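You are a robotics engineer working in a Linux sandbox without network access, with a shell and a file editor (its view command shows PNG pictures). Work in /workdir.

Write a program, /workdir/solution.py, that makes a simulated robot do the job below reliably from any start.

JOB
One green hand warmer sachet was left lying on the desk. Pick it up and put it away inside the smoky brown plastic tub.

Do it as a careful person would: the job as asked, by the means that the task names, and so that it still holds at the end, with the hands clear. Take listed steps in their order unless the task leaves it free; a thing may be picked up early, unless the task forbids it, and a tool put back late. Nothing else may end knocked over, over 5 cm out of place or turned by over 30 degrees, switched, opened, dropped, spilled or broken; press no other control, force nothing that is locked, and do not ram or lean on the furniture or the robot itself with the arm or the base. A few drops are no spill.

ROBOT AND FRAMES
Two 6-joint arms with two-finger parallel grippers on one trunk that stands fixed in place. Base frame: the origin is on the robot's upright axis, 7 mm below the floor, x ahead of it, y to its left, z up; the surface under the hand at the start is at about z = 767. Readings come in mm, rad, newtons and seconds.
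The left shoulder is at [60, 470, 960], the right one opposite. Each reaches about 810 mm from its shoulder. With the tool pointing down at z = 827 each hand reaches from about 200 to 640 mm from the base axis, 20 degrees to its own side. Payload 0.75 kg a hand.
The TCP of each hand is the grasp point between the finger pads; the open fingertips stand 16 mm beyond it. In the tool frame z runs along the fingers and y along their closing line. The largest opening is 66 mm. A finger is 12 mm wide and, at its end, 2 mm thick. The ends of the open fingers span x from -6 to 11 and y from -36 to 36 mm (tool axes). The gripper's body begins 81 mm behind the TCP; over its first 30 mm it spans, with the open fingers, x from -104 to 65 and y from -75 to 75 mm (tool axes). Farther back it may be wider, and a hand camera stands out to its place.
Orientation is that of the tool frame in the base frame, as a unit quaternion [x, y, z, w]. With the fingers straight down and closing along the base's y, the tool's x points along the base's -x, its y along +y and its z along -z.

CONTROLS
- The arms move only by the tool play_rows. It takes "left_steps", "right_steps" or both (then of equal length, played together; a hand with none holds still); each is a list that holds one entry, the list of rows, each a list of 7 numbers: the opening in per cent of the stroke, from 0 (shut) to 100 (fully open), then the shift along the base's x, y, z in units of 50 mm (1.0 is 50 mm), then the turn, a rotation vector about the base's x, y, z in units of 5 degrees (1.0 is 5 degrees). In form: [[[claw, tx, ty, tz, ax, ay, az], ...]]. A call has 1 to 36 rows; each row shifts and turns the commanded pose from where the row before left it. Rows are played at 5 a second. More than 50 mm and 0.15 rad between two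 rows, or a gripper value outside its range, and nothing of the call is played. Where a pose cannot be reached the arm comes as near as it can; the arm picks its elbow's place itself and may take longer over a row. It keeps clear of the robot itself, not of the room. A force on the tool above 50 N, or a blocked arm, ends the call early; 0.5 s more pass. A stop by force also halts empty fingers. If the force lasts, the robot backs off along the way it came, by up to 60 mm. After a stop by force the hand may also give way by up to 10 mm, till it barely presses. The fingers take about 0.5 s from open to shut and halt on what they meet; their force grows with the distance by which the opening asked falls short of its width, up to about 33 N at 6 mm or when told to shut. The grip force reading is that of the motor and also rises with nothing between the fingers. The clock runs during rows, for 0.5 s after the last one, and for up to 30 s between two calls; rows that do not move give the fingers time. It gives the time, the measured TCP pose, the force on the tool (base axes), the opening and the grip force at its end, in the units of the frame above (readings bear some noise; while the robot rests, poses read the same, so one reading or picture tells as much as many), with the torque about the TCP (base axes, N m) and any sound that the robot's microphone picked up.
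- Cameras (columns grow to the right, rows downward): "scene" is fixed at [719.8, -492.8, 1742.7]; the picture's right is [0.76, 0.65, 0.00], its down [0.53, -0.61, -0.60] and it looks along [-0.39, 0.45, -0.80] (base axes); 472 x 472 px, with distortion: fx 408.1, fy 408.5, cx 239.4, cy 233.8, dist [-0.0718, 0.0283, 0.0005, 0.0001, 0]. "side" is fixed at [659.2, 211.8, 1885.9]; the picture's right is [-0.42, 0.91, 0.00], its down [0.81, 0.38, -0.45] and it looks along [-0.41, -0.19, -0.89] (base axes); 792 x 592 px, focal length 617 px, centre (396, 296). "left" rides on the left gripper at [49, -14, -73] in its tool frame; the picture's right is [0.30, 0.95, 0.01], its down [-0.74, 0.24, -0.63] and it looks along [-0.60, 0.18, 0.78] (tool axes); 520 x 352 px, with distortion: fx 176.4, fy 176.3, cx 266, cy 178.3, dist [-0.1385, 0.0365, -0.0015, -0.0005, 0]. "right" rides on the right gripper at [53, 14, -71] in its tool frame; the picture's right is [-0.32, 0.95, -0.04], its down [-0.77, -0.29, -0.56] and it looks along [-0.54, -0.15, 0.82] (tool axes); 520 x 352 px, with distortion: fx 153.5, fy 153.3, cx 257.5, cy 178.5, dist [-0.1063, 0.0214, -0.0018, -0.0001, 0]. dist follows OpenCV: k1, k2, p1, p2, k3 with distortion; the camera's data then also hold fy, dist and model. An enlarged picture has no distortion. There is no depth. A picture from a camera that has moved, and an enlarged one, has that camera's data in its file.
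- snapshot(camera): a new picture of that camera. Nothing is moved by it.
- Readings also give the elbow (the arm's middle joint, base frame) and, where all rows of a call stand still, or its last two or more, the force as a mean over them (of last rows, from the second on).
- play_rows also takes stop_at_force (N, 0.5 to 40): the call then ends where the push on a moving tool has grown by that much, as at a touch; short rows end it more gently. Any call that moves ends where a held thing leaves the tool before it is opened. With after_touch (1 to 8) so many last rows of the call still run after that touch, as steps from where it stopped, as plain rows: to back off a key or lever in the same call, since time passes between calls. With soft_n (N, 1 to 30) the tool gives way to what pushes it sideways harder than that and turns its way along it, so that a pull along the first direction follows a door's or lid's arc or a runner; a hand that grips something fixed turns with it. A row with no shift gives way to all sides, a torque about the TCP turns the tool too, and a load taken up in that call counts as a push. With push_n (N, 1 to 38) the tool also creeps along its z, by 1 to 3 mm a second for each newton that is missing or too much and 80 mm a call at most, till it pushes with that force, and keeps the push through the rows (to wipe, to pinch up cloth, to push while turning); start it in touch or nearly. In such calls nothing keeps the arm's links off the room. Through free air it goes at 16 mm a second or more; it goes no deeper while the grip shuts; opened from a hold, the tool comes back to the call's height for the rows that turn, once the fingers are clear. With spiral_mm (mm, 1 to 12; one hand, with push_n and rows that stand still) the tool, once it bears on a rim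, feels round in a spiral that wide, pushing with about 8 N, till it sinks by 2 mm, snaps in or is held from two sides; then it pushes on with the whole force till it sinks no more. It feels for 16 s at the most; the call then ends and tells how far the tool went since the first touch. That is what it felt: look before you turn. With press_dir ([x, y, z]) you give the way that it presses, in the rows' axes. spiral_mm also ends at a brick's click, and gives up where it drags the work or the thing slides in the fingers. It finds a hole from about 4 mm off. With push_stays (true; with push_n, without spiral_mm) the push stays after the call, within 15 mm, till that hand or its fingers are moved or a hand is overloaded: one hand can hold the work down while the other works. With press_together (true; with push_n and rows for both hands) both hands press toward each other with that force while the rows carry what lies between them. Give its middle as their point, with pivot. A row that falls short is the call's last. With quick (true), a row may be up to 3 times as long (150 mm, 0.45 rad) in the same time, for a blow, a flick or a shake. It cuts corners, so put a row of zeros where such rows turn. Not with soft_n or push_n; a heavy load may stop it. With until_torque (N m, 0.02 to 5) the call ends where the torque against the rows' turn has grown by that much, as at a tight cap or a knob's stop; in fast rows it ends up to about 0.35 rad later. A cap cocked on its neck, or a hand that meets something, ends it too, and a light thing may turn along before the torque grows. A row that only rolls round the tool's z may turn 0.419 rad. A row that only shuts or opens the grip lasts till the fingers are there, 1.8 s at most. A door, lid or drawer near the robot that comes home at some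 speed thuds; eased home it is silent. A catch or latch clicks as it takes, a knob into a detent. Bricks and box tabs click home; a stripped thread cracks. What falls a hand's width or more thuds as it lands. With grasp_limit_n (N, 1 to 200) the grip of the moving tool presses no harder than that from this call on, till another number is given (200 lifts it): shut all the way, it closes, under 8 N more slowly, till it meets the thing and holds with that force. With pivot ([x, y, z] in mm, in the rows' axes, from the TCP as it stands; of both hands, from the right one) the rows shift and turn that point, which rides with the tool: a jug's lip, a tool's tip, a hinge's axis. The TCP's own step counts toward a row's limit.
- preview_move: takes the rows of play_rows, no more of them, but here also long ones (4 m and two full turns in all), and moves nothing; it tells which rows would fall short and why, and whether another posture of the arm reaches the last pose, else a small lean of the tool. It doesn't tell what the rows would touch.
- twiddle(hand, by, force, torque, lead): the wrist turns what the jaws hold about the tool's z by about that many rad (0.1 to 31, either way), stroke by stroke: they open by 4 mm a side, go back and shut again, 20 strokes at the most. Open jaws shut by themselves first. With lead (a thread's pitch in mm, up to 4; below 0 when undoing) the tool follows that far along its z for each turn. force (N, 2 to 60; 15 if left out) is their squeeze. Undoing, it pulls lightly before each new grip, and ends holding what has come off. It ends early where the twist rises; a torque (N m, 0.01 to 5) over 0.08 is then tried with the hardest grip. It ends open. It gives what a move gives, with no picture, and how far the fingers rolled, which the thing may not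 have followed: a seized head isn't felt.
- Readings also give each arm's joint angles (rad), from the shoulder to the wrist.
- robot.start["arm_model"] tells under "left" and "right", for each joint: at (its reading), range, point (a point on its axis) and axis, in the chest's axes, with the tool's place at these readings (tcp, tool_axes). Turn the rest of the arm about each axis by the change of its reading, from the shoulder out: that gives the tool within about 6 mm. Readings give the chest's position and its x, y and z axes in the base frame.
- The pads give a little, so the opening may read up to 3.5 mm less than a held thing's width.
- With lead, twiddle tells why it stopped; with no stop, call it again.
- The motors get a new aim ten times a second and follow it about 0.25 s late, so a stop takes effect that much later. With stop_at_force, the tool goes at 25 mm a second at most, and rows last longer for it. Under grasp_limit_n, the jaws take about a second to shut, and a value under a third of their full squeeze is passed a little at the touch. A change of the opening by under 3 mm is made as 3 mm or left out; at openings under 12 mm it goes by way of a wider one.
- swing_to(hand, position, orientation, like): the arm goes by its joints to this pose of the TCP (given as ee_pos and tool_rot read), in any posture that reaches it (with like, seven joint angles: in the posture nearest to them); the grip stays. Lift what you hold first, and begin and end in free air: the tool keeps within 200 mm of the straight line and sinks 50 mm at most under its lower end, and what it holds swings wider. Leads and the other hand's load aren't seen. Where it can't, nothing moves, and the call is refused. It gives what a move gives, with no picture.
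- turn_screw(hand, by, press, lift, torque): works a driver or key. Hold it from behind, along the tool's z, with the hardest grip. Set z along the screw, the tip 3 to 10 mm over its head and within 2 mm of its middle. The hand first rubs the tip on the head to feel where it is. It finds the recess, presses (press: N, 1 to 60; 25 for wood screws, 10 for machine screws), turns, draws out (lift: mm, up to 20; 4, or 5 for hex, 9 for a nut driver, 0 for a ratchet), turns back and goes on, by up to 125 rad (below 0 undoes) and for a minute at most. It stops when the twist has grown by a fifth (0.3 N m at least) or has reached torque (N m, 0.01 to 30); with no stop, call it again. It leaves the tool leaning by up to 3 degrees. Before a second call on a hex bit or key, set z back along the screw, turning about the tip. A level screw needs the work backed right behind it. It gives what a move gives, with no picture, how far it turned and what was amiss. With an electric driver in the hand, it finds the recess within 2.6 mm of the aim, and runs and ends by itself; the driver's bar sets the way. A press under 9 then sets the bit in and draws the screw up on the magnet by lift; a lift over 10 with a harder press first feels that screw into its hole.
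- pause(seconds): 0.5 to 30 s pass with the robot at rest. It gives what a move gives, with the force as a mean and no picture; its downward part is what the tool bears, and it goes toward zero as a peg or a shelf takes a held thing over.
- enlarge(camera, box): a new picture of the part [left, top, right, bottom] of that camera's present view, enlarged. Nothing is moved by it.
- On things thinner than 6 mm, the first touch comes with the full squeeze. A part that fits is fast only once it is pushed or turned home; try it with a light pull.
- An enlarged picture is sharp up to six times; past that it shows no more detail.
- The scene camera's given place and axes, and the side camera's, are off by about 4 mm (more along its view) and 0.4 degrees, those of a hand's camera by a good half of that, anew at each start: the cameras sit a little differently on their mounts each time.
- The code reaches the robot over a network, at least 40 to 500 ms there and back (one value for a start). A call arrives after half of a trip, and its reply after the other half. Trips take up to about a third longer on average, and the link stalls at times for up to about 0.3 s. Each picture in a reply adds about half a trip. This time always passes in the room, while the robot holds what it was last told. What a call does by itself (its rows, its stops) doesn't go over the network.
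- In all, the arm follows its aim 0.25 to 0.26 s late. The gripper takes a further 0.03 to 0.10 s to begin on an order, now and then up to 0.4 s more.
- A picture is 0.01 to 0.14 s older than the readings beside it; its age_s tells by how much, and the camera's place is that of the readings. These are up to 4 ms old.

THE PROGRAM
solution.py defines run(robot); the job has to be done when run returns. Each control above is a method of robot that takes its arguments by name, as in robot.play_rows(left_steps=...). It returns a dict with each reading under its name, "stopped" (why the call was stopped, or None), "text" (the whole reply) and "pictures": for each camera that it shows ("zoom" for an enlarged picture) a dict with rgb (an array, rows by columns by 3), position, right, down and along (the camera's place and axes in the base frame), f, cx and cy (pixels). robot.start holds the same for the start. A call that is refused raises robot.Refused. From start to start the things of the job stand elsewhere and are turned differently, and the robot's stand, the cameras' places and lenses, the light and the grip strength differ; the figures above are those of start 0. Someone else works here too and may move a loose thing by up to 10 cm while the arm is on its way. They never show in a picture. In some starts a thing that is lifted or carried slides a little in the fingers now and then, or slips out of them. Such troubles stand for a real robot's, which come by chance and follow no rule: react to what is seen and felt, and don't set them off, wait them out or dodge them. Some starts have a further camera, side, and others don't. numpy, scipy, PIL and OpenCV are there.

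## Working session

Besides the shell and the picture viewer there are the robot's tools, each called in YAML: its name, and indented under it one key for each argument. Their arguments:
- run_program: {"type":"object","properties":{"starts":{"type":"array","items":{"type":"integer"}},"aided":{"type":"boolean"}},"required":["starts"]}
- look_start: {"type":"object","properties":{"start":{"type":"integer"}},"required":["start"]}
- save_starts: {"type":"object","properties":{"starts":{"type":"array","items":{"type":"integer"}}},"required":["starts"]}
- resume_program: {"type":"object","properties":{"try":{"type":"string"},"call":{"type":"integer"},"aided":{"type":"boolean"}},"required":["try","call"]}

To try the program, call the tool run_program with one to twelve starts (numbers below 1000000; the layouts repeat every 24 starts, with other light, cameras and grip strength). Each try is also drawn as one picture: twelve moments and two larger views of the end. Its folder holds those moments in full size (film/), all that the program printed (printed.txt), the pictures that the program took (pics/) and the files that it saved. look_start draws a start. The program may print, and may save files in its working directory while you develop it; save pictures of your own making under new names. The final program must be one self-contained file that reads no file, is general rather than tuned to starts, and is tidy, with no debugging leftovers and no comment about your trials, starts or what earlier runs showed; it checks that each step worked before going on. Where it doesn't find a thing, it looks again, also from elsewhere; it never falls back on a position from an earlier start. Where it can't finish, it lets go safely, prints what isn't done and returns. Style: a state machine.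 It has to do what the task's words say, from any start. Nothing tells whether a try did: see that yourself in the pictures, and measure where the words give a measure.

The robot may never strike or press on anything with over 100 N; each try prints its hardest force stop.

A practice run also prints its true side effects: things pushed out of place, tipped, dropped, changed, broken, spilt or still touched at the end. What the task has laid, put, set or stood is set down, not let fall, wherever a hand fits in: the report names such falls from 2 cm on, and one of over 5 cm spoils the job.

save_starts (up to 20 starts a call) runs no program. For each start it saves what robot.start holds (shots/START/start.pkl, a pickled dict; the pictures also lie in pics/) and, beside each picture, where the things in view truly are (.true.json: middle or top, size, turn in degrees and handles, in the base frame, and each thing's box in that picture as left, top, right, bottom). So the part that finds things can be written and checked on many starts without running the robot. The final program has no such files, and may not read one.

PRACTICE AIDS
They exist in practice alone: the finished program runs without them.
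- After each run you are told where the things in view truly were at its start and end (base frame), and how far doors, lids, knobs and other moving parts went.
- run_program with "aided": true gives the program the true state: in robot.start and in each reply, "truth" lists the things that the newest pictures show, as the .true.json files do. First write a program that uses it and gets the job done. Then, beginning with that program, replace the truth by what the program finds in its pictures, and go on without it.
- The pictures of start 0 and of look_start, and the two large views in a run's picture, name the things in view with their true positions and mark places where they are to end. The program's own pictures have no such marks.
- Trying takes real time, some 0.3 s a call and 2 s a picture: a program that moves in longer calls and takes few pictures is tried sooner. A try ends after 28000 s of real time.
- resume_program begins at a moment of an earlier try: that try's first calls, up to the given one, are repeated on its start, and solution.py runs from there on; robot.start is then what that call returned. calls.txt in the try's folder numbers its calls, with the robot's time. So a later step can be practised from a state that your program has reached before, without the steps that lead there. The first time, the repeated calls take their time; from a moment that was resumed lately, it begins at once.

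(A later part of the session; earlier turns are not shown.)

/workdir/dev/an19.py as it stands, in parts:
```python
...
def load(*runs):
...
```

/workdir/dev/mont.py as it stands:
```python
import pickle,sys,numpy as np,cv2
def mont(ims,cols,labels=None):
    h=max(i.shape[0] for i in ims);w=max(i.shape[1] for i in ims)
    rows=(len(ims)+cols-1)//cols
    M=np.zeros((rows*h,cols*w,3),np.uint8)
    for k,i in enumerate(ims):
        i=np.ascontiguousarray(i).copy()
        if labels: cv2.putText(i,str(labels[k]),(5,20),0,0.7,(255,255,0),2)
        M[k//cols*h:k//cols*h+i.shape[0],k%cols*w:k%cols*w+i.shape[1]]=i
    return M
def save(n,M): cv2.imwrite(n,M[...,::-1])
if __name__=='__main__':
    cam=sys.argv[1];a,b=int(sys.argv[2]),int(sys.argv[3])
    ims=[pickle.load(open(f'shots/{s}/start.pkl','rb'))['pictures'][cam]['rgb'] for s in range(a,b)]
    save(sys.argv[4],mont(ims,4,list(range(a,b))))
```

```bash
cd /workdir && cat solution.py | sed -n 520,1007p
```

```text
                return False
            tries -= played
            gaps = np.array([np.linalg.norm(pose.p - self.pose.p) for pose in path])
            angles = np.array([(pose.R * self.pose.R.inv()).magnitude() for pose in path])
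            if played and gaps[-1] <= tolerance or tries == 0:
                break
            path = path[min(np.argmin(gaps + 40 * angles) + 1, len(path) - 1):]
        return gaps[-1] <= tolerance + 10

    def stand_by(self, bearing=0, distance=220):
        """Hold the hand high, that far from the shoulder and so many degrees toward the middle."""
        yaw = -np.sign(self.shoulder[1]) * np.radians(bearing)
        rest = Pose(self.shoulder + about_z(yaw).apply([distance, 0, 170]), about_z(yaw) * DOWN)
        self.skew = Rot.identity()
        if np.linalg.norm(self.pose.p - rest.p) > 50:
            self.move(self.pose.shifted(40 * UP), rest, pace=30, tolerance=45)


# ---------------------------------------------------------------- planning

PINCH_OPENING = STROKE
HEM = 15.0                  # how far inside the sachet's end the outer finger comes down
PINCH_TILT = 15             # degrees: the fingertips' corners catch the sachet best
RELEASE_OPENING = 60.0
SET_DOWN_HEIGHT = 33.0      # of the fingertips, when the hanging end rests on the ground
ROLLS = np.arange(-160, 161, 10)

Grasp = namedtuple("Grasp", "pose end shortfall")   # end: the way to the sachet's pinched end
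Plan = namedtuple("Plan", "choice cost")
NO_PLAN = Plan(None, np.inf)


def grasp_on(arm, patch, turn, end):
    """The pinch with both fingers on the sachet, as near one of its ends as reach allows."""
    offset = max(patch.edge(end, HEM) - PINCH_OPENING / 2, 0.0)
    pose = Pose(patch.centre + offset * end, turn)
    shortfall = max(arm.stretch(pose) + 8 - REACH, 0)
    return Grasp(pose.shifted(-shortfall * arm.outward(pose.p)), end, shortfall)


def viewpoint(pinch):
    """The pose as straight over a pinch as still lets the hand's camera see the whole sachet."""
    x, _, z = pinch.R.inv().apply(UP)
    return Pose(pinch.to_base([np.clip(-80 * x / z, -36, -21), 0, -80]), pinch.R)


def tub_clearance(tub, points):
    """The least distance of points from the tub, taken as a block as wide as its rim."""
    x, y, z = tub.to_local(points).T
    aside = np.minimum(rounded_distance(x, y, *TUB_RIM), rounded_distance(x, y, *TUB_HANDLES))
    return np.maximum(aside, z - TUB_HEIGHT).min()


def crowding(pinch, body, tub):
    """The cost of coming close to desk or tub, on the whole way down to a pinch."""
    way = np.linspace(pinch.to_base(body), viewpoint(pinch).to_base(body), 3)
    from_tub = tub_clearance(tub, np.vstack(way))
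    from_desk = pinch.R.apply(body[body[:, 2] < -60])[:, 2].min()
    if min(from_tub, from_desk) < 10:
        return np.inf
    return 0.08 * max(42 - from_tub, 0) ** 2 + 2 * max(30 - from_desk, 0)


def plan_grasp(arm, patch, tub, place, missed_ends):
    """The best reachable pinch: along the sachet, over bare desk and clear of the tub."""
    body, best = arm.body(PINCH_OPENING), NO_PLAN
    for roll in np.radians(ROLLS):
        yaw = heading(arm.outward(patch.centre)) + roll
        across, closing = about_z(yaw).apply([[1, 0, 0], [0, 1, 0]])
        for end in (closing, -closing):
            hold_cost = (0.35 * (patch.extent(across) + patch.extent(-across))
                         - 0.4 * min(patch.edge(end) + patch.extent(-end), SACHET_SIZE[0])
                         - 40 * bare_share(patch, patch.centre + patch.edge(end, HEM) * end)
                         + 5 * abs(roll - arm.roll(place))
                         + sum(12 * max(end @ missed, 0) ** 8 for missed in missed_ends))
            for tilt in range(-50, 51, 5):
                grasp = grasp_on(arm, patch, tool_turn(yaw, np.radians(tilt) * closing), end)
                cost = hold_cost + 0.02 * (abs(tilt) - PINCH_TILT) ** 2 + 2 * grasp.shortfall
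                if cost < best.cost and patch.depths(grasp.pose.p).min() > HEM:
                    cost += crowding(grasp.pose, body, tub)
                    if cost < best.cost and arm.reaches(*grasp.pose)[0]:
                        best = Plan(grasp, cost)
    return best


def lowest_heights(spots, points, margins):
    """How low the fingertips may sink at each spot with each margin to the tub (tub frame)."""
    x, y = spots[:, :1] + points[:, 0], spots[:, 1:] + points[:, 1]
    from_mouth = rounded_distance(x, y, *TUB_MOUTH)
    from_rim = rounded_distance(x, y, TUB_HANDLES[0], *TUB_RIM[1:])
    for margin in margins:
        ground = np.clip(((from_mouth + margin) / 19 + 1) * TUB_HEIGHT, 3, TUB_HEIGHT + margin)
        ground[from_rim > 2 * margin] = 2 * margin
        yield np.maximum((ground - points[:, 2]).max(1), SET_DOWN_HEIGHT)


def plan_place(arm, tub, like=None, leeway=0):
    """The reachable hand pose that takes the sachet to the tub's floor with most room to spare.

    With like, the hand is turned by no more than leeway degrees from that pose.
    """
    if like is None:
        own = heading(arm.outward(tub.p))
        roll, out, aside = np.radians(grid(ROLLS, range(0, 57, 4), (-10, 0, 10))).T
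        turns = tool_turn(own + roll, about_z(own).apply(np.c_[aside, -out, 0 * out]))
        squint = np.arccos(-turns.apply(arm.gaze)[:, 2].clip(-1, 1))
        efforts = (12 * np.hypot(out, aside) + 1.5 * abs(roll - arm.roll(arm.pose))
                   + 35 * np.maximum(squint - 0.7, 0))
    else:
        nudges = np.radians(grid(*[np.linspace(-leeway, leeway, 5)] * 3))
        turns = Rot.from_rotvec(nudges * [1, 1, 0.5]) * like.R
        efforts = 12 * np.linalg.norm(nudges, axis=1)
    body, sachet = arm.body(RELEASE_OPENING), grid((-48, 48), (-30, 30), [0])
    floor = grid(range(-66, 67, 6), range(-30, 31, 6), [SET_DOWN_HEIGHT])
    best = NO_PLAN
    for i in np.argsort(efforts):
        if efforts[i] > best.cost:
            break
        spots = floor[arm.reaches(tub.to_base(floor), turns[i], REACH + 6), :2]
        if len(spots) == 0:
            continue
        turn = tub.R.inv() * turns[i]
        heights = np.array([*lowest_heights(spots, turn.apply(body), (7, 13, 22))])
        corners = spots[:, None] + turn.apply(sachet)[:, :2]
        overlap = rounded_distance(*corners.T, *TUB_FOOT).clip(0).max(0)
        tips = tub.to_base(np.c_[spots, heights[0]])
        costs = ([0.6, 0.5, 0.25] @ (heights - SET_DOWN_HEIGHT) + 0.3 * overlap
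                 + 0.05 * np.linalg.norm(spots * [1, 2], axis=1) + efforts[i])
        costs[~arm.reaches(tips, turns[i], REACH - 15)] += 2
        costs[~arm.reaches(tips, turns[i])] = np.inf
        if costs.min() < best.cost:
            best = Plan(Pose(tips[costs.argmin()], turns[i]), costs.min())
    return best


# ----------------------------------------------------------- state machine

State = Enum("State", "SURVEY LOOK_AROUND CHOOSE_ARM APPROACH ALIGN TOUCH PINCH LIFT "
                      "CARRY AIM ENTER LOWER RELEASE DRAW_OUT VERIFY BACK_OFF GIVE_UP DONE")
PATIENCE = {State.SURVEY: 14, State.LOOK_AROUND: 6, State.APPROACH: 16, State.TOUCH: 14,
            State.PINCH: 8, State.CARRY: 7, State.RELEASE: 10, State.VERIFY: 6}
LOOKOUTS = ((0, 220), (50, 380), (25, 290))     # bearing and distance from each shoulder
TOUCH = {"push_n": 7, "press_dir": [0, 0, -1]}
PRESS = {"push_n": 14, "press_dir": [0, 0, -1]}
FOLD_GAP = 5.0              # between the fingers, when the springy fold is pressed flat
HOLD_FORCE = 6              # N
TUB_FOUND = 0.25            # least score of a tub that is searched for
TUB_SEEN = 0.15             # and of one where it is expected, half hidden by the hand
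ROUGH = (9, 9, 4, 0.06, 0.06, 0.12)     # doubt of the tub's pose from the hand: shift and turn
FINE = (3, 3, 2, 0.018, 0.018, 0.022)
CAUTION = 0.003
HIGHEST_RELEASE = 100.0
CHANGE_OF_ARM = 80.0        # cost of a second arm's sweep over the desk
TRAVEL_HEIGHT = 210.0       # of the fingertips over the desk: the hanging sachet clears the rim


class Job:
    """What is known so far, and one method for each state that returns the next state."""

    def __init__(self, robot):
        self.robot = robot
        self.arms = [Arm(robot, side) for side in ("right", "left")]
        self.cameras = [name for name in ("scene", "side") if name in robot.start["pictures"]]
        self.visits = Counter()
        self.desk = DESK_GUESS
        self.sachet = self.expected = self.tub = self.grasp = self.place = None
        self.sightings = {}     # of the tub, by fixed camera
        self.missed_ends = []
        self.trouble = "it could not be taken hold of"

    def run(self):
        state = State.SURVEY
        while state is not State.DONE:
            self.visits[state] += 1
            if self.visits[state] > PATIENCE.get(state, 50):
                state = State.GIVE_UP
            try:
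                state = getattr(self, state.name.lower())()
            except self.robot.Refused as refusal:
                self.trouble = f"the robot refused a call ({refusal})"
                state = State.GIVE_UP if state is State.BACK_OFF else State.BACK_OFF

    # What the states share

    def fail(self, trouble, then=State.BACK_OFF):
        self.trouble = trouble
        return then

    def missed(self):
        self.missed_ends.append(self.grasp.end)
        return self.fail("the sachet did not stay in the fingers")

    def look(self, camera):
        return View(self.robot.snapshot(camera=camera)["pictures"][camera])

    def fixed_views(self):
        return {camera: self.look(camera) for camera in self.cameras}

    def find_sachet(self, *views, anywhere=False):
        return likeliest_sachet(views, self.desk + SACHET_THICKNESS, self.expected, anywhere)

    def find_tub(self, views):
        """Search the views, given by camera, for the tub; False if none shows it."""
        found = {camera: search_tub(view, self.desk) for camera, view in views.items()}
        best = max(found.values(), key=lambda sighting: sighting.score)
        self.sightings = {camera: tub for camera, (tub, score) in found.items()
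                          if camera in self.cameras and score >= TUB_FOUND
                          and np.linalg.norm(tub.p - best.pose.p) < 40}
        if best.score >= TUB_FOUND:
            self.tub = best.pose
        return best.score >= TUB_FOUND

    def tub_moved(self, *hand_views):
        seen = [(self.look(camera), tub) for camera, tub in self.sightings.items()]
        seen += [(view, self.tub) for view in hand_views]
        return bool(seen) and tub_has_moved(seen)

    def sight_tub(self, view, spread):
        """Fit the tub in the hand's view and true up the hand by it; False if it is not there."""
        tub, score = fit_tub(view, self.tub, self.arm.pose.p, spread, CAUTION)
        if score >= TUB_SEEN:
            self.tub = self.arm.true_up(tub, view)
        return score >= TUB_SEEN

    def holding(self):
        """Whether the sachet keeps the shut fingers apart; in doubt, the camera decides."""
        arm = self.arm
        if arm.opening > 0 or arm.width < 0.2:
            return False
        return arm.width > 0.8 or green_at(arm.look(), arm.pose.p)

    def rise(self, height=TRAVEL_HEIGHT):
        """Go straight up, until the readings show the fingertips that high over the desk."""
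        target = self.arm.pose.at_height(self.desk + height)
        return self.arm.pose.p[2] > target.p[2] - 14 or any(
            self.arm.move(target, pace=16) for _ in range(3))

    def bring(self, then, *waypoints, pace=10):
        """Move the held sachet; give the state that follows."""
        self.expected = (self.arm.pose.p + waypoints[-1].p) / 2
        if not self.arm.move(*waypoints, pace=pace):
            return self.fail("the way into the tub is blocked")
        return then if self.holding() else self.fail("the sachet slipped out of the fingers")

    # The states

    def survey(self):
        """Find the sachet and the tub, with the hands' cameras where the fixed ones do not."""
        views = self.fixed_views()
        self.sachet = self.find_sachet(*views.values(), anywhere=True)
        tub_found = self.find_tub(views)
        if not (self.sachet and tub_found):
            views = {arm.side: arm.look() for arm in self.arms}
            self.sachet = self.sachet or self.find_sachet(*views.values(), anywhere=True)
            tub_found = tub_found or self.find_tub(views)
        if not (self.sachet and tub_found):
            return self.fail(f"the {'sachet' if tub_found else 'tub'} was not found",
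                             State.LOOK_AROUND)
        self.expected = self.sachet.centre
        return State.CHOOSE_ARM

    def look_around(self):
        """Take the hands elsewhere, which uncovers the desk and gives their cameras new views."""
        lookout = LOOKOUTS[(self.visits[State.LOOK_AROUND] - 1) % len(LOOKOUTS)]
        for arm in self.arms:
            arm.stand_by(*lookout)
        return State.SURVEY

    def choose_arm(self):
        """Give the job to the arm that does it best, and draw the other one back."""
        put_away, best = lies_in(self.tub, self.sachet), NO_PLAN
        for arm in self.arms:
            place, cost = plan_place(arm, self.tub)
            if self.visits[State.APPROACH] and arm is not self.arm:
                cost += CHANGE_OF_ARM
            if place and not put_away:
                cost += plan_grasp(arm, self.sachet, self.tub, place, self.missed_ends).cost
            if cost < best.cost:
                best = Plan((arm, place), cost)
        if best is NO_PLAN:
            return self.fail("neither arm can get at both sachet and tub", State.LOOK_AROUND)
        self.arm, self.place = best.choice
        for arm in self.arms:
            if arm is not self.arm:
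                arm.stand_by()
        return State.VERIFY if put_away else State.APPROACH

    def approach(self):
        """Bring the hand's camera over the sachet.

        If that lies well beyond the tub, the way leads over the tub, where nothing else stands.
        """
        arm = self.arm
        self.grasp = plan_grasp(arm, self.sachet, self.tub, self.place, self.missed_ends).choice
        if self.grasp is None:
            return self.fail("the sachet lies out of reach")
        near, arm.opening = viewpoint(self.grasp.pose), PINCH_OPENING
        way = [near.at_height(self.desk + TRAVEL_HEIGHT), near]
        hand, tub, sachet = (np.linalg.norm(level(point - arm.shoulder))
                             for point in (arm.pose.p, self.tub.p, self.sachet.centre))
        if hand < tub < sachet - 130:
            way.insert(0, self.place.at_height(self.desk + TRAVEL_HEIGHT))
        if not arm.move(*way, tolerance=20):
            return self.fail("the way to the sachet is blocked")
        return State.ALIGN

    def align(self):
        """Bring the fingertips to just over the sachet, looking again after each move."""
        arm = self.arm
        for _ in range(3):
            patch, planned = self.find_sachet(arm.look()), self.grasp
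            if patch is None:
                self.expected = None
                return self.fail("the sachet was not seen under the hand")
            if self.tub_moved():
                return self.fail("the tub did not stay in place")
            self.sachet = patch.matched_to(self.sachet)
            self.expected = self.sachet.centre
            self.grasp = grasp_on(arm, self.sachet, planned.pose.R, planned.end)
            shift = np.linalg.norm(level(self.grasp.pose.p - planned.pose.p))
            if shift + abs(self.grasp.shortfall - planned.shortfall) > 24:
                return State.CHOOSE_ARM if self.rise(TUB_HEIGHT + 50) else State.BACK_OFF
            target = self.grasp.pose.shifted(20 * UP)
            error = arm.pose.p - target.p
            if abs(error @ self.grasp.end) < 5 and np.linalg.norm(error) < 14:
                break
            if not arm.move(target.shifted(28 * UP), target, pace=10):
                return self.fail("the way to the sachet is blocked")
        return State.TOUCH

    def touch(self):
        """Sink until the fingertips bear, and see that both stand on the sachet.

        Print along its edge makes the green too small, so each repeat asks for less.
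        """
        arm = self.arm
        for attempt in range(6):
            height = arm.pose.p[2]
            arm.grip(PINCH_OPENING, 5, **TOUCH)
            if arm.pose.p[2] < self.desk - 30:
                return self.fail("nothing was felt under the sachet")
            if attempt and height - arm.pose.p[2] < 1.2:
                break
        if arm.pose.p[2] > self.desk + 30:
            return self.fail("the hand bears on something beside the sachet")
        self.desk = arm.pose.p[2] - SACHET_THICKNESS
        patch = self.find_sachet(arm.look())
        tips = arm.pose.to_base(np.outer([-0.5, 0.5], [0, PINCH_OPENING, 0]))
        repeats = self.visits[State.TOUCH] - self.visits[State.PINCH] - 1
        if patch and (patch.depths(tips).min() > 2 - 6 * repeats
                      or np.linalg.norm(patch.centre - arm.pose.p) < 15):
            return State.PINCH
        self.rise(70)
        return State.ALIGN

    def pinch(self):
        """Gather a fold and press it flat, then clamp it lightly: a hard grip squeezes it out."""
        arm = self.arm
        for opening, rows in ((PINCH_OPENING, 4), (12, 2), (FOLD_GAP, 3)):
            arm.grip(opening, rows, grasp_limit_n=200, **PRESS)
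        arm.grip(0, 5, grasp_limit_n=HOLD_FORCE, **PRESS)
        return State.LIFT if self.holding() else self.missed()

    def lift(self):
        """Lift until the sachet clears the rim, and make sure that it has come along."""
        return State.CARRY if self.rise() and self.holding() else self.missed()

    def carry(self):
        """See where the tub stands now and take the sachet over it."""
        arm = self.arm
        if self.visits[State.CARRY] > 1 or self.tub_moved():
            self.find_tub({arm.side: arm.look(), **self.fixed_views()})
            self.place = plan_place(arm, self.tub).choice
        if self.place is None:
            return self.fail("the tub stands out of reach")
        self.tub = self.tub.at_height(self.desk)
        return self.bring(State.AIM, self.place.at_height(self.desk + TRAVEL_HEIGHT), pace=18)

    def aim(self):
        """Measure the tub from the hand, and bring the fingertips down to the rim."""
        view = self.arm.look()
        if not self.sight_tub(view, ROUGH):
            return self.fail("the tub was not seen under the hand")
        self.place = plan_place(self.arm, self.tub, self.place, 8).choice
        if self.place is None or self.tub_moved(view):
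            return self.fail("the tub did not stay in place")
        rim = self.place.at_height(max(self.desk + TUB_HEIGHT + 10, self.place.p[2]))
        return self.bring(State.ENTER, rim.shifted(55 * UP), rim, pace=12)

    def enter(self):
        """Measure the tub again from close by, and go half way down."""
        view = self.arm.look()
        self.sight_tub(view, FINE)
        self.place = plan_place(self.arm, self.tub, self.place, 3).choice or self.place
        if self.tub_moved(view):
            return self.fail("the tub did not stay in place")
        if self.place.p[2] > self.desk + HIGHEST_RELEASE:
            return self.fail("the tub's floor is out of reach")
        half = (self.arm.pose.p[2] - self.place.p[2]) / 2 * UP
        return self.bring(State.LOWER, self.place.shifted(1.6 * half), self.place.shifted(half))

    def lower(self):
        """Sink until the sachet rests on the tub's floor, without bearing down on the tub."""
        if self.tub_moved():
            return self.fail("the tub did not stay in place")
        self.arm.move(self.place, pace=8, tolerance=6, tries=2)
        if np.linalg.norm(self.arm.pose.p - self.place.p) > 20:
            return self.fail("the hand did not get down into the tub")
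        return State.RELEASE

    def release(self):
        """Open by degrees, so that the sachet unfolds where it rests."""
        for opening in (12, 22, 34, 46, RELEASE_OPENING):
            self.arm.grip(opening, 1, grasp_limit_n=200)
        self.expected = self.tub.p
        return State.DRAW_OUT

    def draw_out(self):
        """Leave the tub, unless the sachet still follows a finger: then squeeze it off.

        The fingers move as a test, low down and then higher up. A sachet that merely stands on
        edge between them follows too, so the low test is left out once it has failed often.
        """
        arm = self.arm
        low = self.place.at_height(max(self.place.p[2], self.desk + SET_DOWN_HEIGHT + 14))
        tests = [(0, RELEASE_OPENING / 2), (55, RELEASE_OPENING)]
        if self.visits[State.DRAW_OUT] > 5:
            tests = [(55, RELEASE_OPENING / 2)]
        for lift, opening in tests:
            arm.move(low.shifted(lift * UP), pace=12, tolerance=8, tries=2)
            before = arm.look()
            arm.grip(opening, 1)
            if green_shift(before, arm.look()) > 0.2:
                arm.move(low, pace=8)
                arm.grip(0, 5)
                return self.fail("the sachet is caught on a finger", State.RELEASE)
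        return State.VERIFY if self.rise() else self.fail("the hand did not get out of the tub")

    def verify(self):
        """Look into the tub from above, then take the hand away."""
        arm = self.arm
        arm.move(self.place.at_height(self.desk + TRAVEL_HEIGHT + 20))
        view = arm.look()
        patch = self.find_sachet(view)
        tub, score = fit_tub(view, self.tub, arm.pose.p, ROUGH, CAUTION)
        arm.stand_by()
        if not (score >= TUB_SEEN and patch and lies_in(tub, patch)):
            return self.fail("the sachet was not seen in the tub", State.SURVEY)
        if self.visits[State.RELEASE]:
            print("Done: the sachet lies in the tub.")
        else:
            print("The sachet lies in the tub, but it was not set down: it left the fingers early.")
        return State.DONE

    def back_off(self):
        """Get clear of everything; go on with the sachet in the hand, or look for it anew."""
        arm = self.arm
        if not self.holding():
            arm.grip(RELEASE_OPENING, 2, grasp_limit_n=200)
        if not self.rise():
            return self.fail("the hand is stuck", State.GIVE_UP)
        arm.skew = Rot.identity()
        if self.holding():
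            return State.CARRY
        arm.stand_by()
        return State.SURVEY

    def give_up(self):
        """Say what is not done, lay a lifted sachet back where it was and take the hand away."""
        print(f"Not done: the sachet is not known to be in the tub; {self.trouble}.")
        arm = self.arm
        try:
            if arm.pose.p[2] > self.desk + HIGHEST_RELEASE and self.holding() and self.rise():
                back = self.grasp.pose.at_height(self.desk + SET_DOWN_HEIGHT)
                while tub_clearance(self.tub, back.to_base(arm.body(RELEASE_OPENING))) < 15:
                    back = back.shifted(5 * unit(level(back.p - self.tub.p)))
                arm.move(back.at_height(self.desk + TRAVEL_HEIGHT), back, pace=14)
            arm.grip(RELEASE_OPENING, 4, grasp_limit_n=200)
            if self.rise():
                arm.stand_by()
        except self.robot.Refused as refusal:
            print(f"The hand could not be taken away: {refusal}")
        return State.DONE


def run(robot):
    Job(robot).run()
```

```bash
cd /workdir && ls runs/079_start672/pics runs/079_start673/pics | grep png | tr '\n' ' '; cat dev/dec.py | head -40
cat > /tmp/m.py <<'E'
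import sys; sys.path.insert(0,'dev')
from mont import *
from PIL import Image
import numpy as np, glob, json
for s in ('672','673'):
    fs=sorted(glob.glob(f'runs/079_start{s}/pics/*_right.png')+glob.glob(f'runs/079_start{s}/pics/*_left.png'))
    fs=[f for f in fs if '000_' not in f]
    print(s,len(fs))
    for f in fs:
        j=json.load(open(f[:-4]+'.json')); print(f.split('/')[-1], np.round(j['position']))
    fs=fs[-12:]
    save(f'/tmp/h{s}.png',mont([np.array(Image.open(f).convert('RGB')) for f in fs],3,[f.split('/')[-1] for f in fs]))
E
python /tmp/m.py
```

```text
000_left.png 000_right.png 000_scene.png 000_side.png 001_scene.png 002_side.png 006_right.png 007_scene.png 008_side.png 010_right.png 011_scene.png 012_side.png 017_right.png 026_scene.png 027_side.png 030_right.png 031_scene.png 032_side.png 034_right.png 035_scene.png 036_side.png 044_scene.png 045_side.png 048_right.png 000_left.png 000_right.png 000_scene.png 000_side.png 001_scene.png 002_side.png 008_right.png 009_scene.png 010_side.png 012_right.png 013_scene.png 014_side.png 020_right.png 021_scene.png 022_side.png 024_right.png 025_scene.png 026_side.png 028_right.png 029_scene.png 030_side.png 035_right.png 044_scene.png 045_side.png 047_right.png 049_scene.png 050_side.png 053_right.png 054_scene.png 055_side.png 057_scene.png 058_side.png 068_right.png 070_right.png 074_right.png 076_right.png 080_right.png import sys,glob,re
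for d in sorted(sum((glob.glob(g) for g in sys.argv[1:]),[])):
    s='';n=0
    for l in open(d+'/calls.txt'):
        if 'play_rows' in l: n+=1
        elif 'swing' in l: s+='W'
        elif 'snapshot' in l:
            s+=(str(n) if n else '')+'.';n=0
    print(d[-3:],s+str(n))
672 6
006_right.png [ 398. -483.  925.]
010_right.png [ 411. -482.  867.]
017_right.png [ 413. -480.  846.]
030_right.png [ 358. -265. 1072.]
034_right.png [ 369. -258.  996.]
048_right.png [ 340. -178. 1096.]
673 13
008_right.png [ 578. -138.  928.]
012_right.png [ 623. -123.  885.]
020_right.png [ 590. -167.  910.]
024_right.png [ 653. -150.  882.]
028_right.png [ 658. -154.  888.]
035_right.png [ 658. -151.  864.]
047_right.png [ 473.   48. 1071.]
053_right.png [476.  61. 988.]
068_right.png [486.  64. 929.]
070_right.png [486.  64. 928.]
074_right.png [483.  58. 977.]
076_right.png [483.  58. 977.]
080_right.png [ 473.   46. 1091.]
```

View /tmp/h672.png

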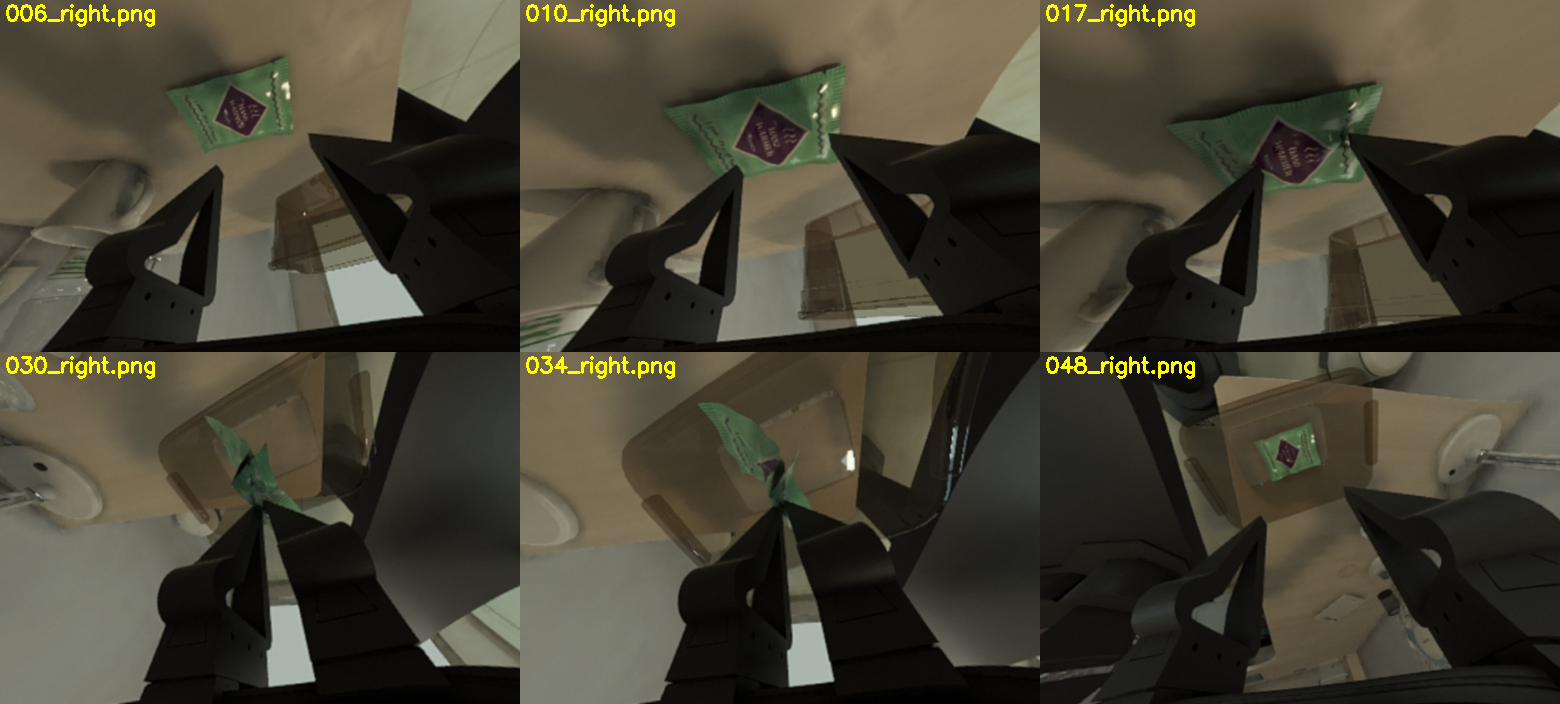

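View /tmp/h673.png

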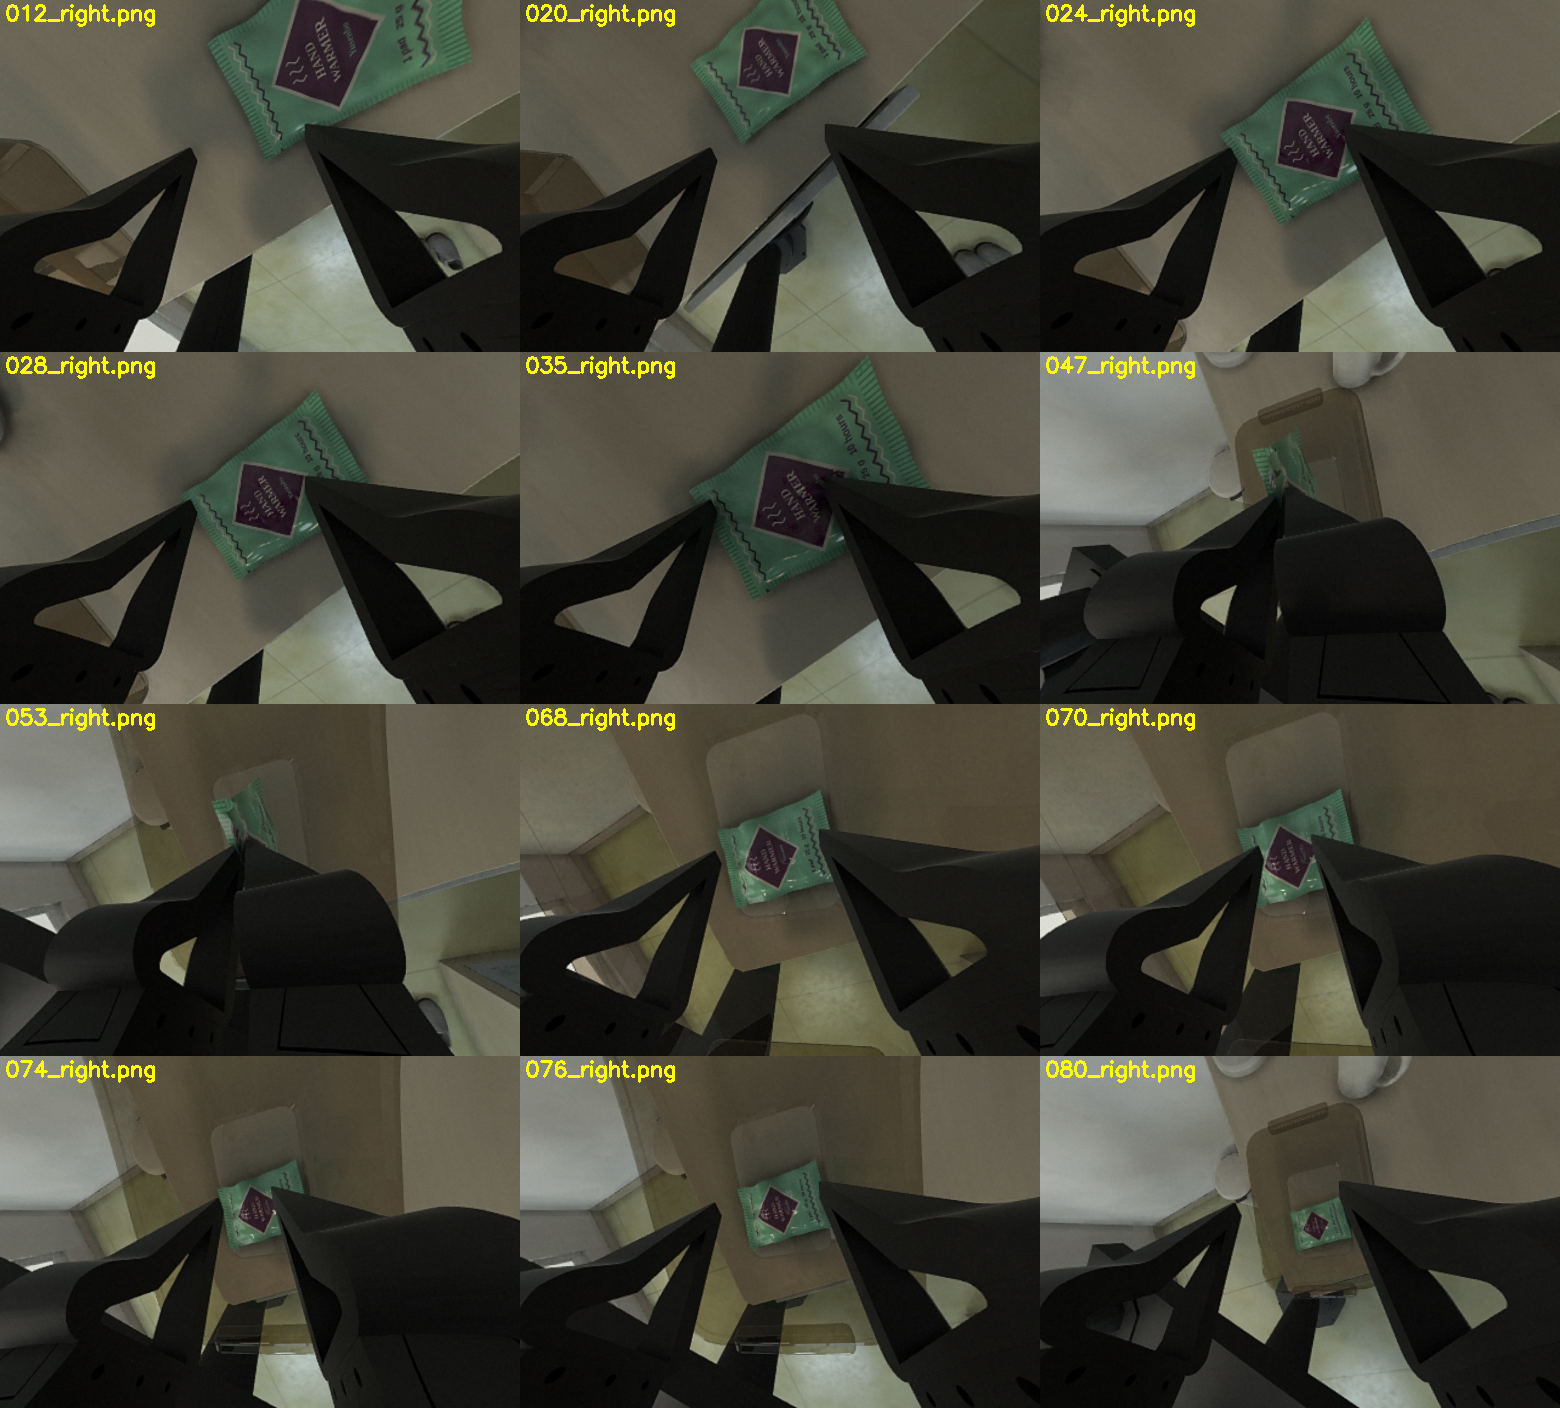

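run_program:
  starts: [708,709,710,711,712,713,714,715,716,717,718,719]

```text
start 708: the program ran to its end; ended at 73 s after 64 calls; force stops 0; side effects: none; picture: runs/080_start708/film.png
truly, at the start (base frame, mm): hand warmer sachet middle [401.0, -529.0, 759.0], turned 140.0 degrees; smoky brown tub middle [337.0, -221.0, 817.0], turned 23.0 degrees; mug middle [532.0, -391.0, 803.0], turned -159.0 degrees; lid middle [688.0, -363.0, 966.0], turned -87.0 degrees; water bottle middle [688.0, -363.0, 862.0], turned -87.0 degrees
truly, at the end (base frame, mm): hand warmer sachet middle [343.0, -217.0, 766.0]; smoky brown tub middle [337.0, -221.0, 817.0], turned 23.0 degrees; mug middle [532.0, -391.0, 803.0], turned -159.0 degrees
truly, parts that move: side unit top drawer slides from 0 (shut) to 360 (open) mm: 43.3 at the start, 43.3 to 43.3 on the way, 43.3 at the end; desk fan speed dial turns from 0 (shut) to 120 (open) degrees: 0 at the start, 0 to 0 on the way, 0 at the end; desk fan vanes turns from 0 (shut) to 180 (open) degrees: 0 at the start, 0 to 0 on the way, 0 at the end; side unit middle drawer slides from 0 (shut) to 360 (open) mm: 0 at the start, 0 to 0 on the way, 0 at the end; desk lamp switch slides from 0 (shut) to 2 (open) mm: -0 at the start, -0 to -0 on the way, -0 at the end
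Done: the sachet lies in the tub.

start 709: the program ran to its end; ended at 101 s after 81 calls; force stops 0; side effects: none; picture: runs/080_start709/film.png
truly, at the start (base frame, mm): hand warmer sachet middle [551.0, -186.0, 755.0], turned -103.0 degrees; smoky brown tub middle [386.0, 12.0, 813.0], turned 136.0 degrees
truly, at the end (base frame, mm): hand warmer sachet middle [386.0, 28.0, 764.0]; smoky brown tub middle [386.0, 12.0, 813.0], turned 136.0 degrees
truly, parts that move: side unit top drawer slides from 0 (shut) to 360 (open) mm: 0 at the start, 0 to 0 on the way, 0 at the end; side unit middle drawer slides from 0 (shut) to 360 (open) mm: 0 at the start, 0 to 0 on the way, 0 at the end; desk fan speed dial turns from 0 (shut) to 120 (open) degrees: 0 at the start, 0 to 0 on the way, 0 at the end; kitchen scale tare button slides from 0 (shut) to 2 (open) mm: -0 at the start, -0 to -0 on the way, -0 at the end
Done: the sachet lies in the tub.

start 710: the program ran to its end; ended at 85 s after 57 calls; force stops 0; side effects: none; picture: runs/080_start710/film.png
truly, at the start (base frame, mm): hand warmer sachet middle [610.0, -140.0, 767.0], turned -171.0 degrees; smoky brown tub middle [517.0, 51.0, 825.0], turned -141.0 degrees
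truly, at the end (base frame, mm): hand warmer sachet middle [493.0, 32.0, 775.0]; smoky brown tub middle [518.0, 49.0, 825.0], turned -142.0 degrees
truly, parts that move: side unit top drawer slides from 0 (shut) to 360 (open) mm: 0 at the start, 0 to 0 on the way, 0 at the end; side unit middle drawer slides from 0 (shut) to 360 (open) mm: 0 at the start, 0 to 0 on the way, 0 at the end; desk fan speed dial turns from 0 (shut) to 120 (open) degrees: 0 at the start, 0 to 0 on the way, 0 at the end
Done: the sachet lies in the tub.

start 711: the program ran to its end; ended at 90 s after 65 calls; force stops 0; side effects: none; picture: runs/080_start711/film.png
truly, at the start (base frame, mm): hand warmer sachet middle [559.0, -177.0, 773.0], turned 160.0 degrees; smoky brown tub middle [424.0, -4.0, 830.0], turned 140.0 degrees
truly, at the end (base frame, mm): hand warmer sachet middle [410.0, 18.0, 778.0]; smoky brown tub middle [424.0, -4.0, 830.0], turned 140.0 degrees
truly, parts that move: side unit top drawer slides from 0 (shut) to 360 (open) mm: 0 at the start, 0 to 0 on the way, 0 at the end; desk fan speed dial turns from 0 (shut) to 120 (open) degrees: 0 at the start, 0 to 0 on the way, 0 at the end; side unit middle drawer slides from 0 (shut) to 360 (open) mm: 54.7 at the start, 54.7 to 54.7 on the way, 54.7 at the end
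Done: the sachet lies in the tub.

start 712: the program ran to its end; ended at 168 s after 104 calls; force stops 0; side effects: none; picture: runs/080_start712/film.png
truly, at the start (base frame, mm): hand warmer sachet middle [648.0, -113.0, 754.0], turned 29.0 degrees; smoky brown tub middle [471.0, 46.0, 812.0], turned 57.0 degrees; lid middle [757.0, 183.0, 961.0], turned -98.0 degrees
truly, at the end (base frame, mm): hand warmer sachet middle [730.0, -60.0, 754.0], turned 28.0 degrees; smoky brown tub middle [471.0, 46.0, 812.0], turned 57.0 degrees
truly, parts that move: side unit top drawer slides from 0 (shut) to 360 (open) mm: 0 at the start, 0 to 0 on the way, 0 at the end; desk fan speed dial turns from 0 (shut) to 120 (open) degrees: 0 at the start, 0 to 0 on the way, 0 at the end; desk fan vanes turns from 0 (shut) to 180 (open) degrees: 0 at the start, 0 to 0 on the way, 0 at the end; side unit middle drawer slides from 0 (shut) to 360 (open) mm: 0 at the start, 0 to 0 on the way, 0 at the end; desk lamp switch slides from 0 (shut) to 2 (open) mm: -0 at the start, -0 to -0 on the way, -0 at the end
Not done: the sachet is not known to be in the tub; neither arm can get at both sachet and tub.

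start 713: the program ran to its end; ended at 82 s after 54 calls; force stops 0; side effects: none; picture: runs/080_start713/film.png
truly, at the start (base frame, mm): hand warmer sachet middle [517.0, -37.0, 758.0], turned -50.0 degrees; smoky brown tub middle [384.0, 66.0, 816.0], turned 40.0 degrees
truly, at the end (base frame, mm): hand warmer sachet middle [405.0, 80.0, 772.0]; smoky brown tub middle [384.0, 66.0, 816.0], turned 40.0 degrees
truly, parts that move: side unit top drawer slides from 0 (shut) to 360 (open) mm: 0 at the start, 0 to 0 on the way, 0 at the end; side unit middle drawer slides from 0 (shut) to 360 (open) mm: 0 at the start, 0 to 0 on the way, 0 at the end; desk fan speed dial turns from 0 (shut) to 120 (open) degrees: 0 at the start, 0 to 0 on the way, 0 at the end; desk lamp switch slides from 0 (shut) to 2 (open) mm: -0 at the start, -0 to -0 on the way, -0 at the end
Done: the sachet lies in the tub.

start 714: the program ran to its end; ended at 68 s after 54 calls; force stops 0; side effects: none; picture: runs/080_start714/film.png
truly, at the start (base frame, mm): hand warmer sachet middle [489.0, -120.0, 755.0], turned -37.0 degrees; smoky brown tub middle [406.0, 70.0, 813.0], turned -121.0 degrees
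truly, at the end (base frame, mm): hand warmer sachet middle [397.0, 84.0, 762.0]; smoky brown tub middle [406.0, 70.0, 813.0], turned -121.0 degrees
truly, parts that move: side unit top drawer slides from 0 (shut) to 360 (open) mm: 55 at the start, 55 to 55 on the way, 55 at the end; desk fan speed dial turns from 0 (shut) to 120 (open) degrees: 0 at the start, 0 to 0 on the way, 0 at the end; side unit middle drawer slides from 0 (shut) to 360 (open) mm: 61.4 at the start, 61.4 to 61.4 on the way, 61.4 at the end; desk lamp switch slides from 0 (shut) to 2 (open) mm: -0 at the start, -0 to -0 on the way, -0 at the end
Done: the sachet lies in the tub.

start 715: the program ran to its end; ended at 76 s after 53 calls; force stops 0; side effects: none; picture: runs/080_start715/film.png
truly, at the start (base frame, mm): hand warmer sachet middle [579.0, -207.0, 762.0], turned -87.0 degrees; smoky brown tub middle [443.0, 48.0, 820.0], turned -139.0 degrees
truly, at the end (base frame, mm): hand warmer sachet middle [456.0, 71.0, 769.0]; smoky brown tub middle [443.0, 48.0, 820.0], turned -140.0 degrees
truly, parts that move: side unit top drawer slides from 0 (shut) to 360 (open) mm: 0 at the start, 0 to 0 on the way, 0 at the end; desk fan speed dial turns from 0 (shut) to 120 (open) degrees: 0 at the start, 0 to 0 on the way, 0 at the end; side unit middle drawer slides from 0 (shut) to 360 (open) mm: 0 at the start, 0 to 0 on the way, 0 at the end; desk fan vanes turns from 0 (shut) to 180 (open) degrees: 0 at the start, 0 to 0 on the way, 0 at the end; desk lamp switch slides from 0 (shut) to 2 (open) mm: -0 at the start, -0 to -0 on the way, -0 at the end
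Done: the sachet lies in the tub.

start 716: the program ran to its end; ended at 130 s after 77 calls; force stops 0; side effects: none; picture: runs/080_start716/film.png
truly, at the start (base frame, mm): hand warmer sachet middle [524.0, -55.0, 769.0], turned -59.0 degrees; smoky brown tub middle [397.0, 122.0, 826.0], turned -135.0 degrees
truly, at the end (base frame, mm): hand warmer sachet middle [407.0, 124.0, 775.0]; smoky brown tub middle [400.0, 122.0, 826.0], turned -135.0 degrees
truly, parts that move: side unit top drawer slides from 0 (shut) to 360 (open) mm: 0 at the start, 0 to 0 on the way, 0 at the end; side unit middle drawer slides from 0 (shut) to 360 (open) mm: 32.2 at the start, 32.2 to 32.2 on the way, 32.2 at the end; desk fan speed dial turns from 0 (shut) to 120 (open) degrees: 0 at the start, 0 to 0 on the way, 0 at the end
Done: the sachet lies in the tub.

start 717: the program ran to its end; ended at 71 s after 54 calls; force stops 0; side effects: none; picture: runs/080_start717/film.png
truly, at the start (base frame, mm): hand warmer sachet middle [609.0, -107.0, 773.0], turned 59.0 degrees; smoky brown tub middle [355.0, 100.0, 830.0], turned 42.0 degrees
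truly, at the end (base frame, mm): hand warmer sachet middle [381.0, 111.0, 780.0]; smoky brown tub middle [355.0, 100.0, 830.0], turned 42.0 degrees; desk lamp middle [605.0, 392.0, 997.0], turned -38.0 degrees
truly, parts that move: side unit top drawer slides from 0 (shut) to 360 (open) mm: 0 at the start, 0 to 0 on the way, 0 at the end; desk fan speed dial turns from 0 (shut) to 120 (open) degrees: 0 at the start, 0 to 0 on the way, 0 at the end; side unit middle drawer slides from 0 (shut) to 360 (open) mm: 0 at the start, 0 to 0 on the way, 0 at the end; desk fan vanes turns from 0 (shut) to 180 (open) degrees: 0 at the start, 0 to 0 on the way, 0 at the end; desk lamp switch slides from 0 (shut) to 2 (open) mm: -0 at the start, -0 to -0 on the way, -0 at the end
Done: the sachet lies in the tub.

start 718: the program ran to its end; ended at 77 s after 55 calls; force stops 0; side effects: none; picture: runs/080_start718/film.png
truly, at the start (base frame, mm): hand warmer sachet middle [634.0, -131.0, 772.0], turned -23.0 degrees; smoky brown tub middle [478.0, 21.0, 830.0], turned 125.0 degrees
truly, at the end (base frame, mm): hand warmer sachet middle [486.0, 11.0, 797.0]; smoky brown tub middle [478.0, 21.0, 830.0], turned 125.0 degrees
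truly, parts that move: side unit top drawer slides from 0 (shut) to 360 (open) mm: 0 at the start, 0 to 0 on the way, 0 at the end; desk fan speed dial turns from 0 (shut) to 120 (open) degrees: 0 at the start, 0 to 0 on the way, 0 at the end; side unit middle drawer slides from 0 (shut) to 360 (open) mm: 0 at the start, 0 to 0 on the way, 0 at the end; desk fan vanes turns from 0 (shut) to 180 (open) degrees: 0 at the start, 0 to 0 on the way, 0 at the end
Done: the sachet lies in the tub.

start 719: the program ran to its end; ended at 109 s after 65 calls; force stops 0; side effects: none; picture: runs/080_start719/film.png
truly, at the start (base frame, mm): hand warmer sachet middle [599.0, -51.0, 763.0], turned 132.0 degrees; smoky brown tub middle [401.0, 91.0, 821.0], turned 51.0 degrees
truly, at the end (base frame, mm): hand warmer sachet middle [427.0, 122.0, 771.0]; smoky brown tub middle [414.0, 102.0, 821.0], turned 51.0 degrees
truly, parts that move: side unit top drawer slides from 0 (shut) to 360 (open) mm: 0 at the start, 0 to 0 on the way, 0 at the end; desk fan speed dial turns from 0 (shut) to 120 (open) degrees: 0 at the start, 0 to 0 on the way, 0 at the end; desk fan vanes turns from 0 (shut) to 180 (open) degrees: 0 at the start, 0 to 0 on the way, 0 at the end; side unit middle drawer slides from 0 (shut) to 360 (open) mm: 0 at the start, 0 to 0 on the way, 0 at the end; desk lamp switch slides from 0 (shut) to 2 (open) mm: -0 at the start, -0 to -0 on the way, -0 at the end
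Done: the sachet lies in the tub.
```

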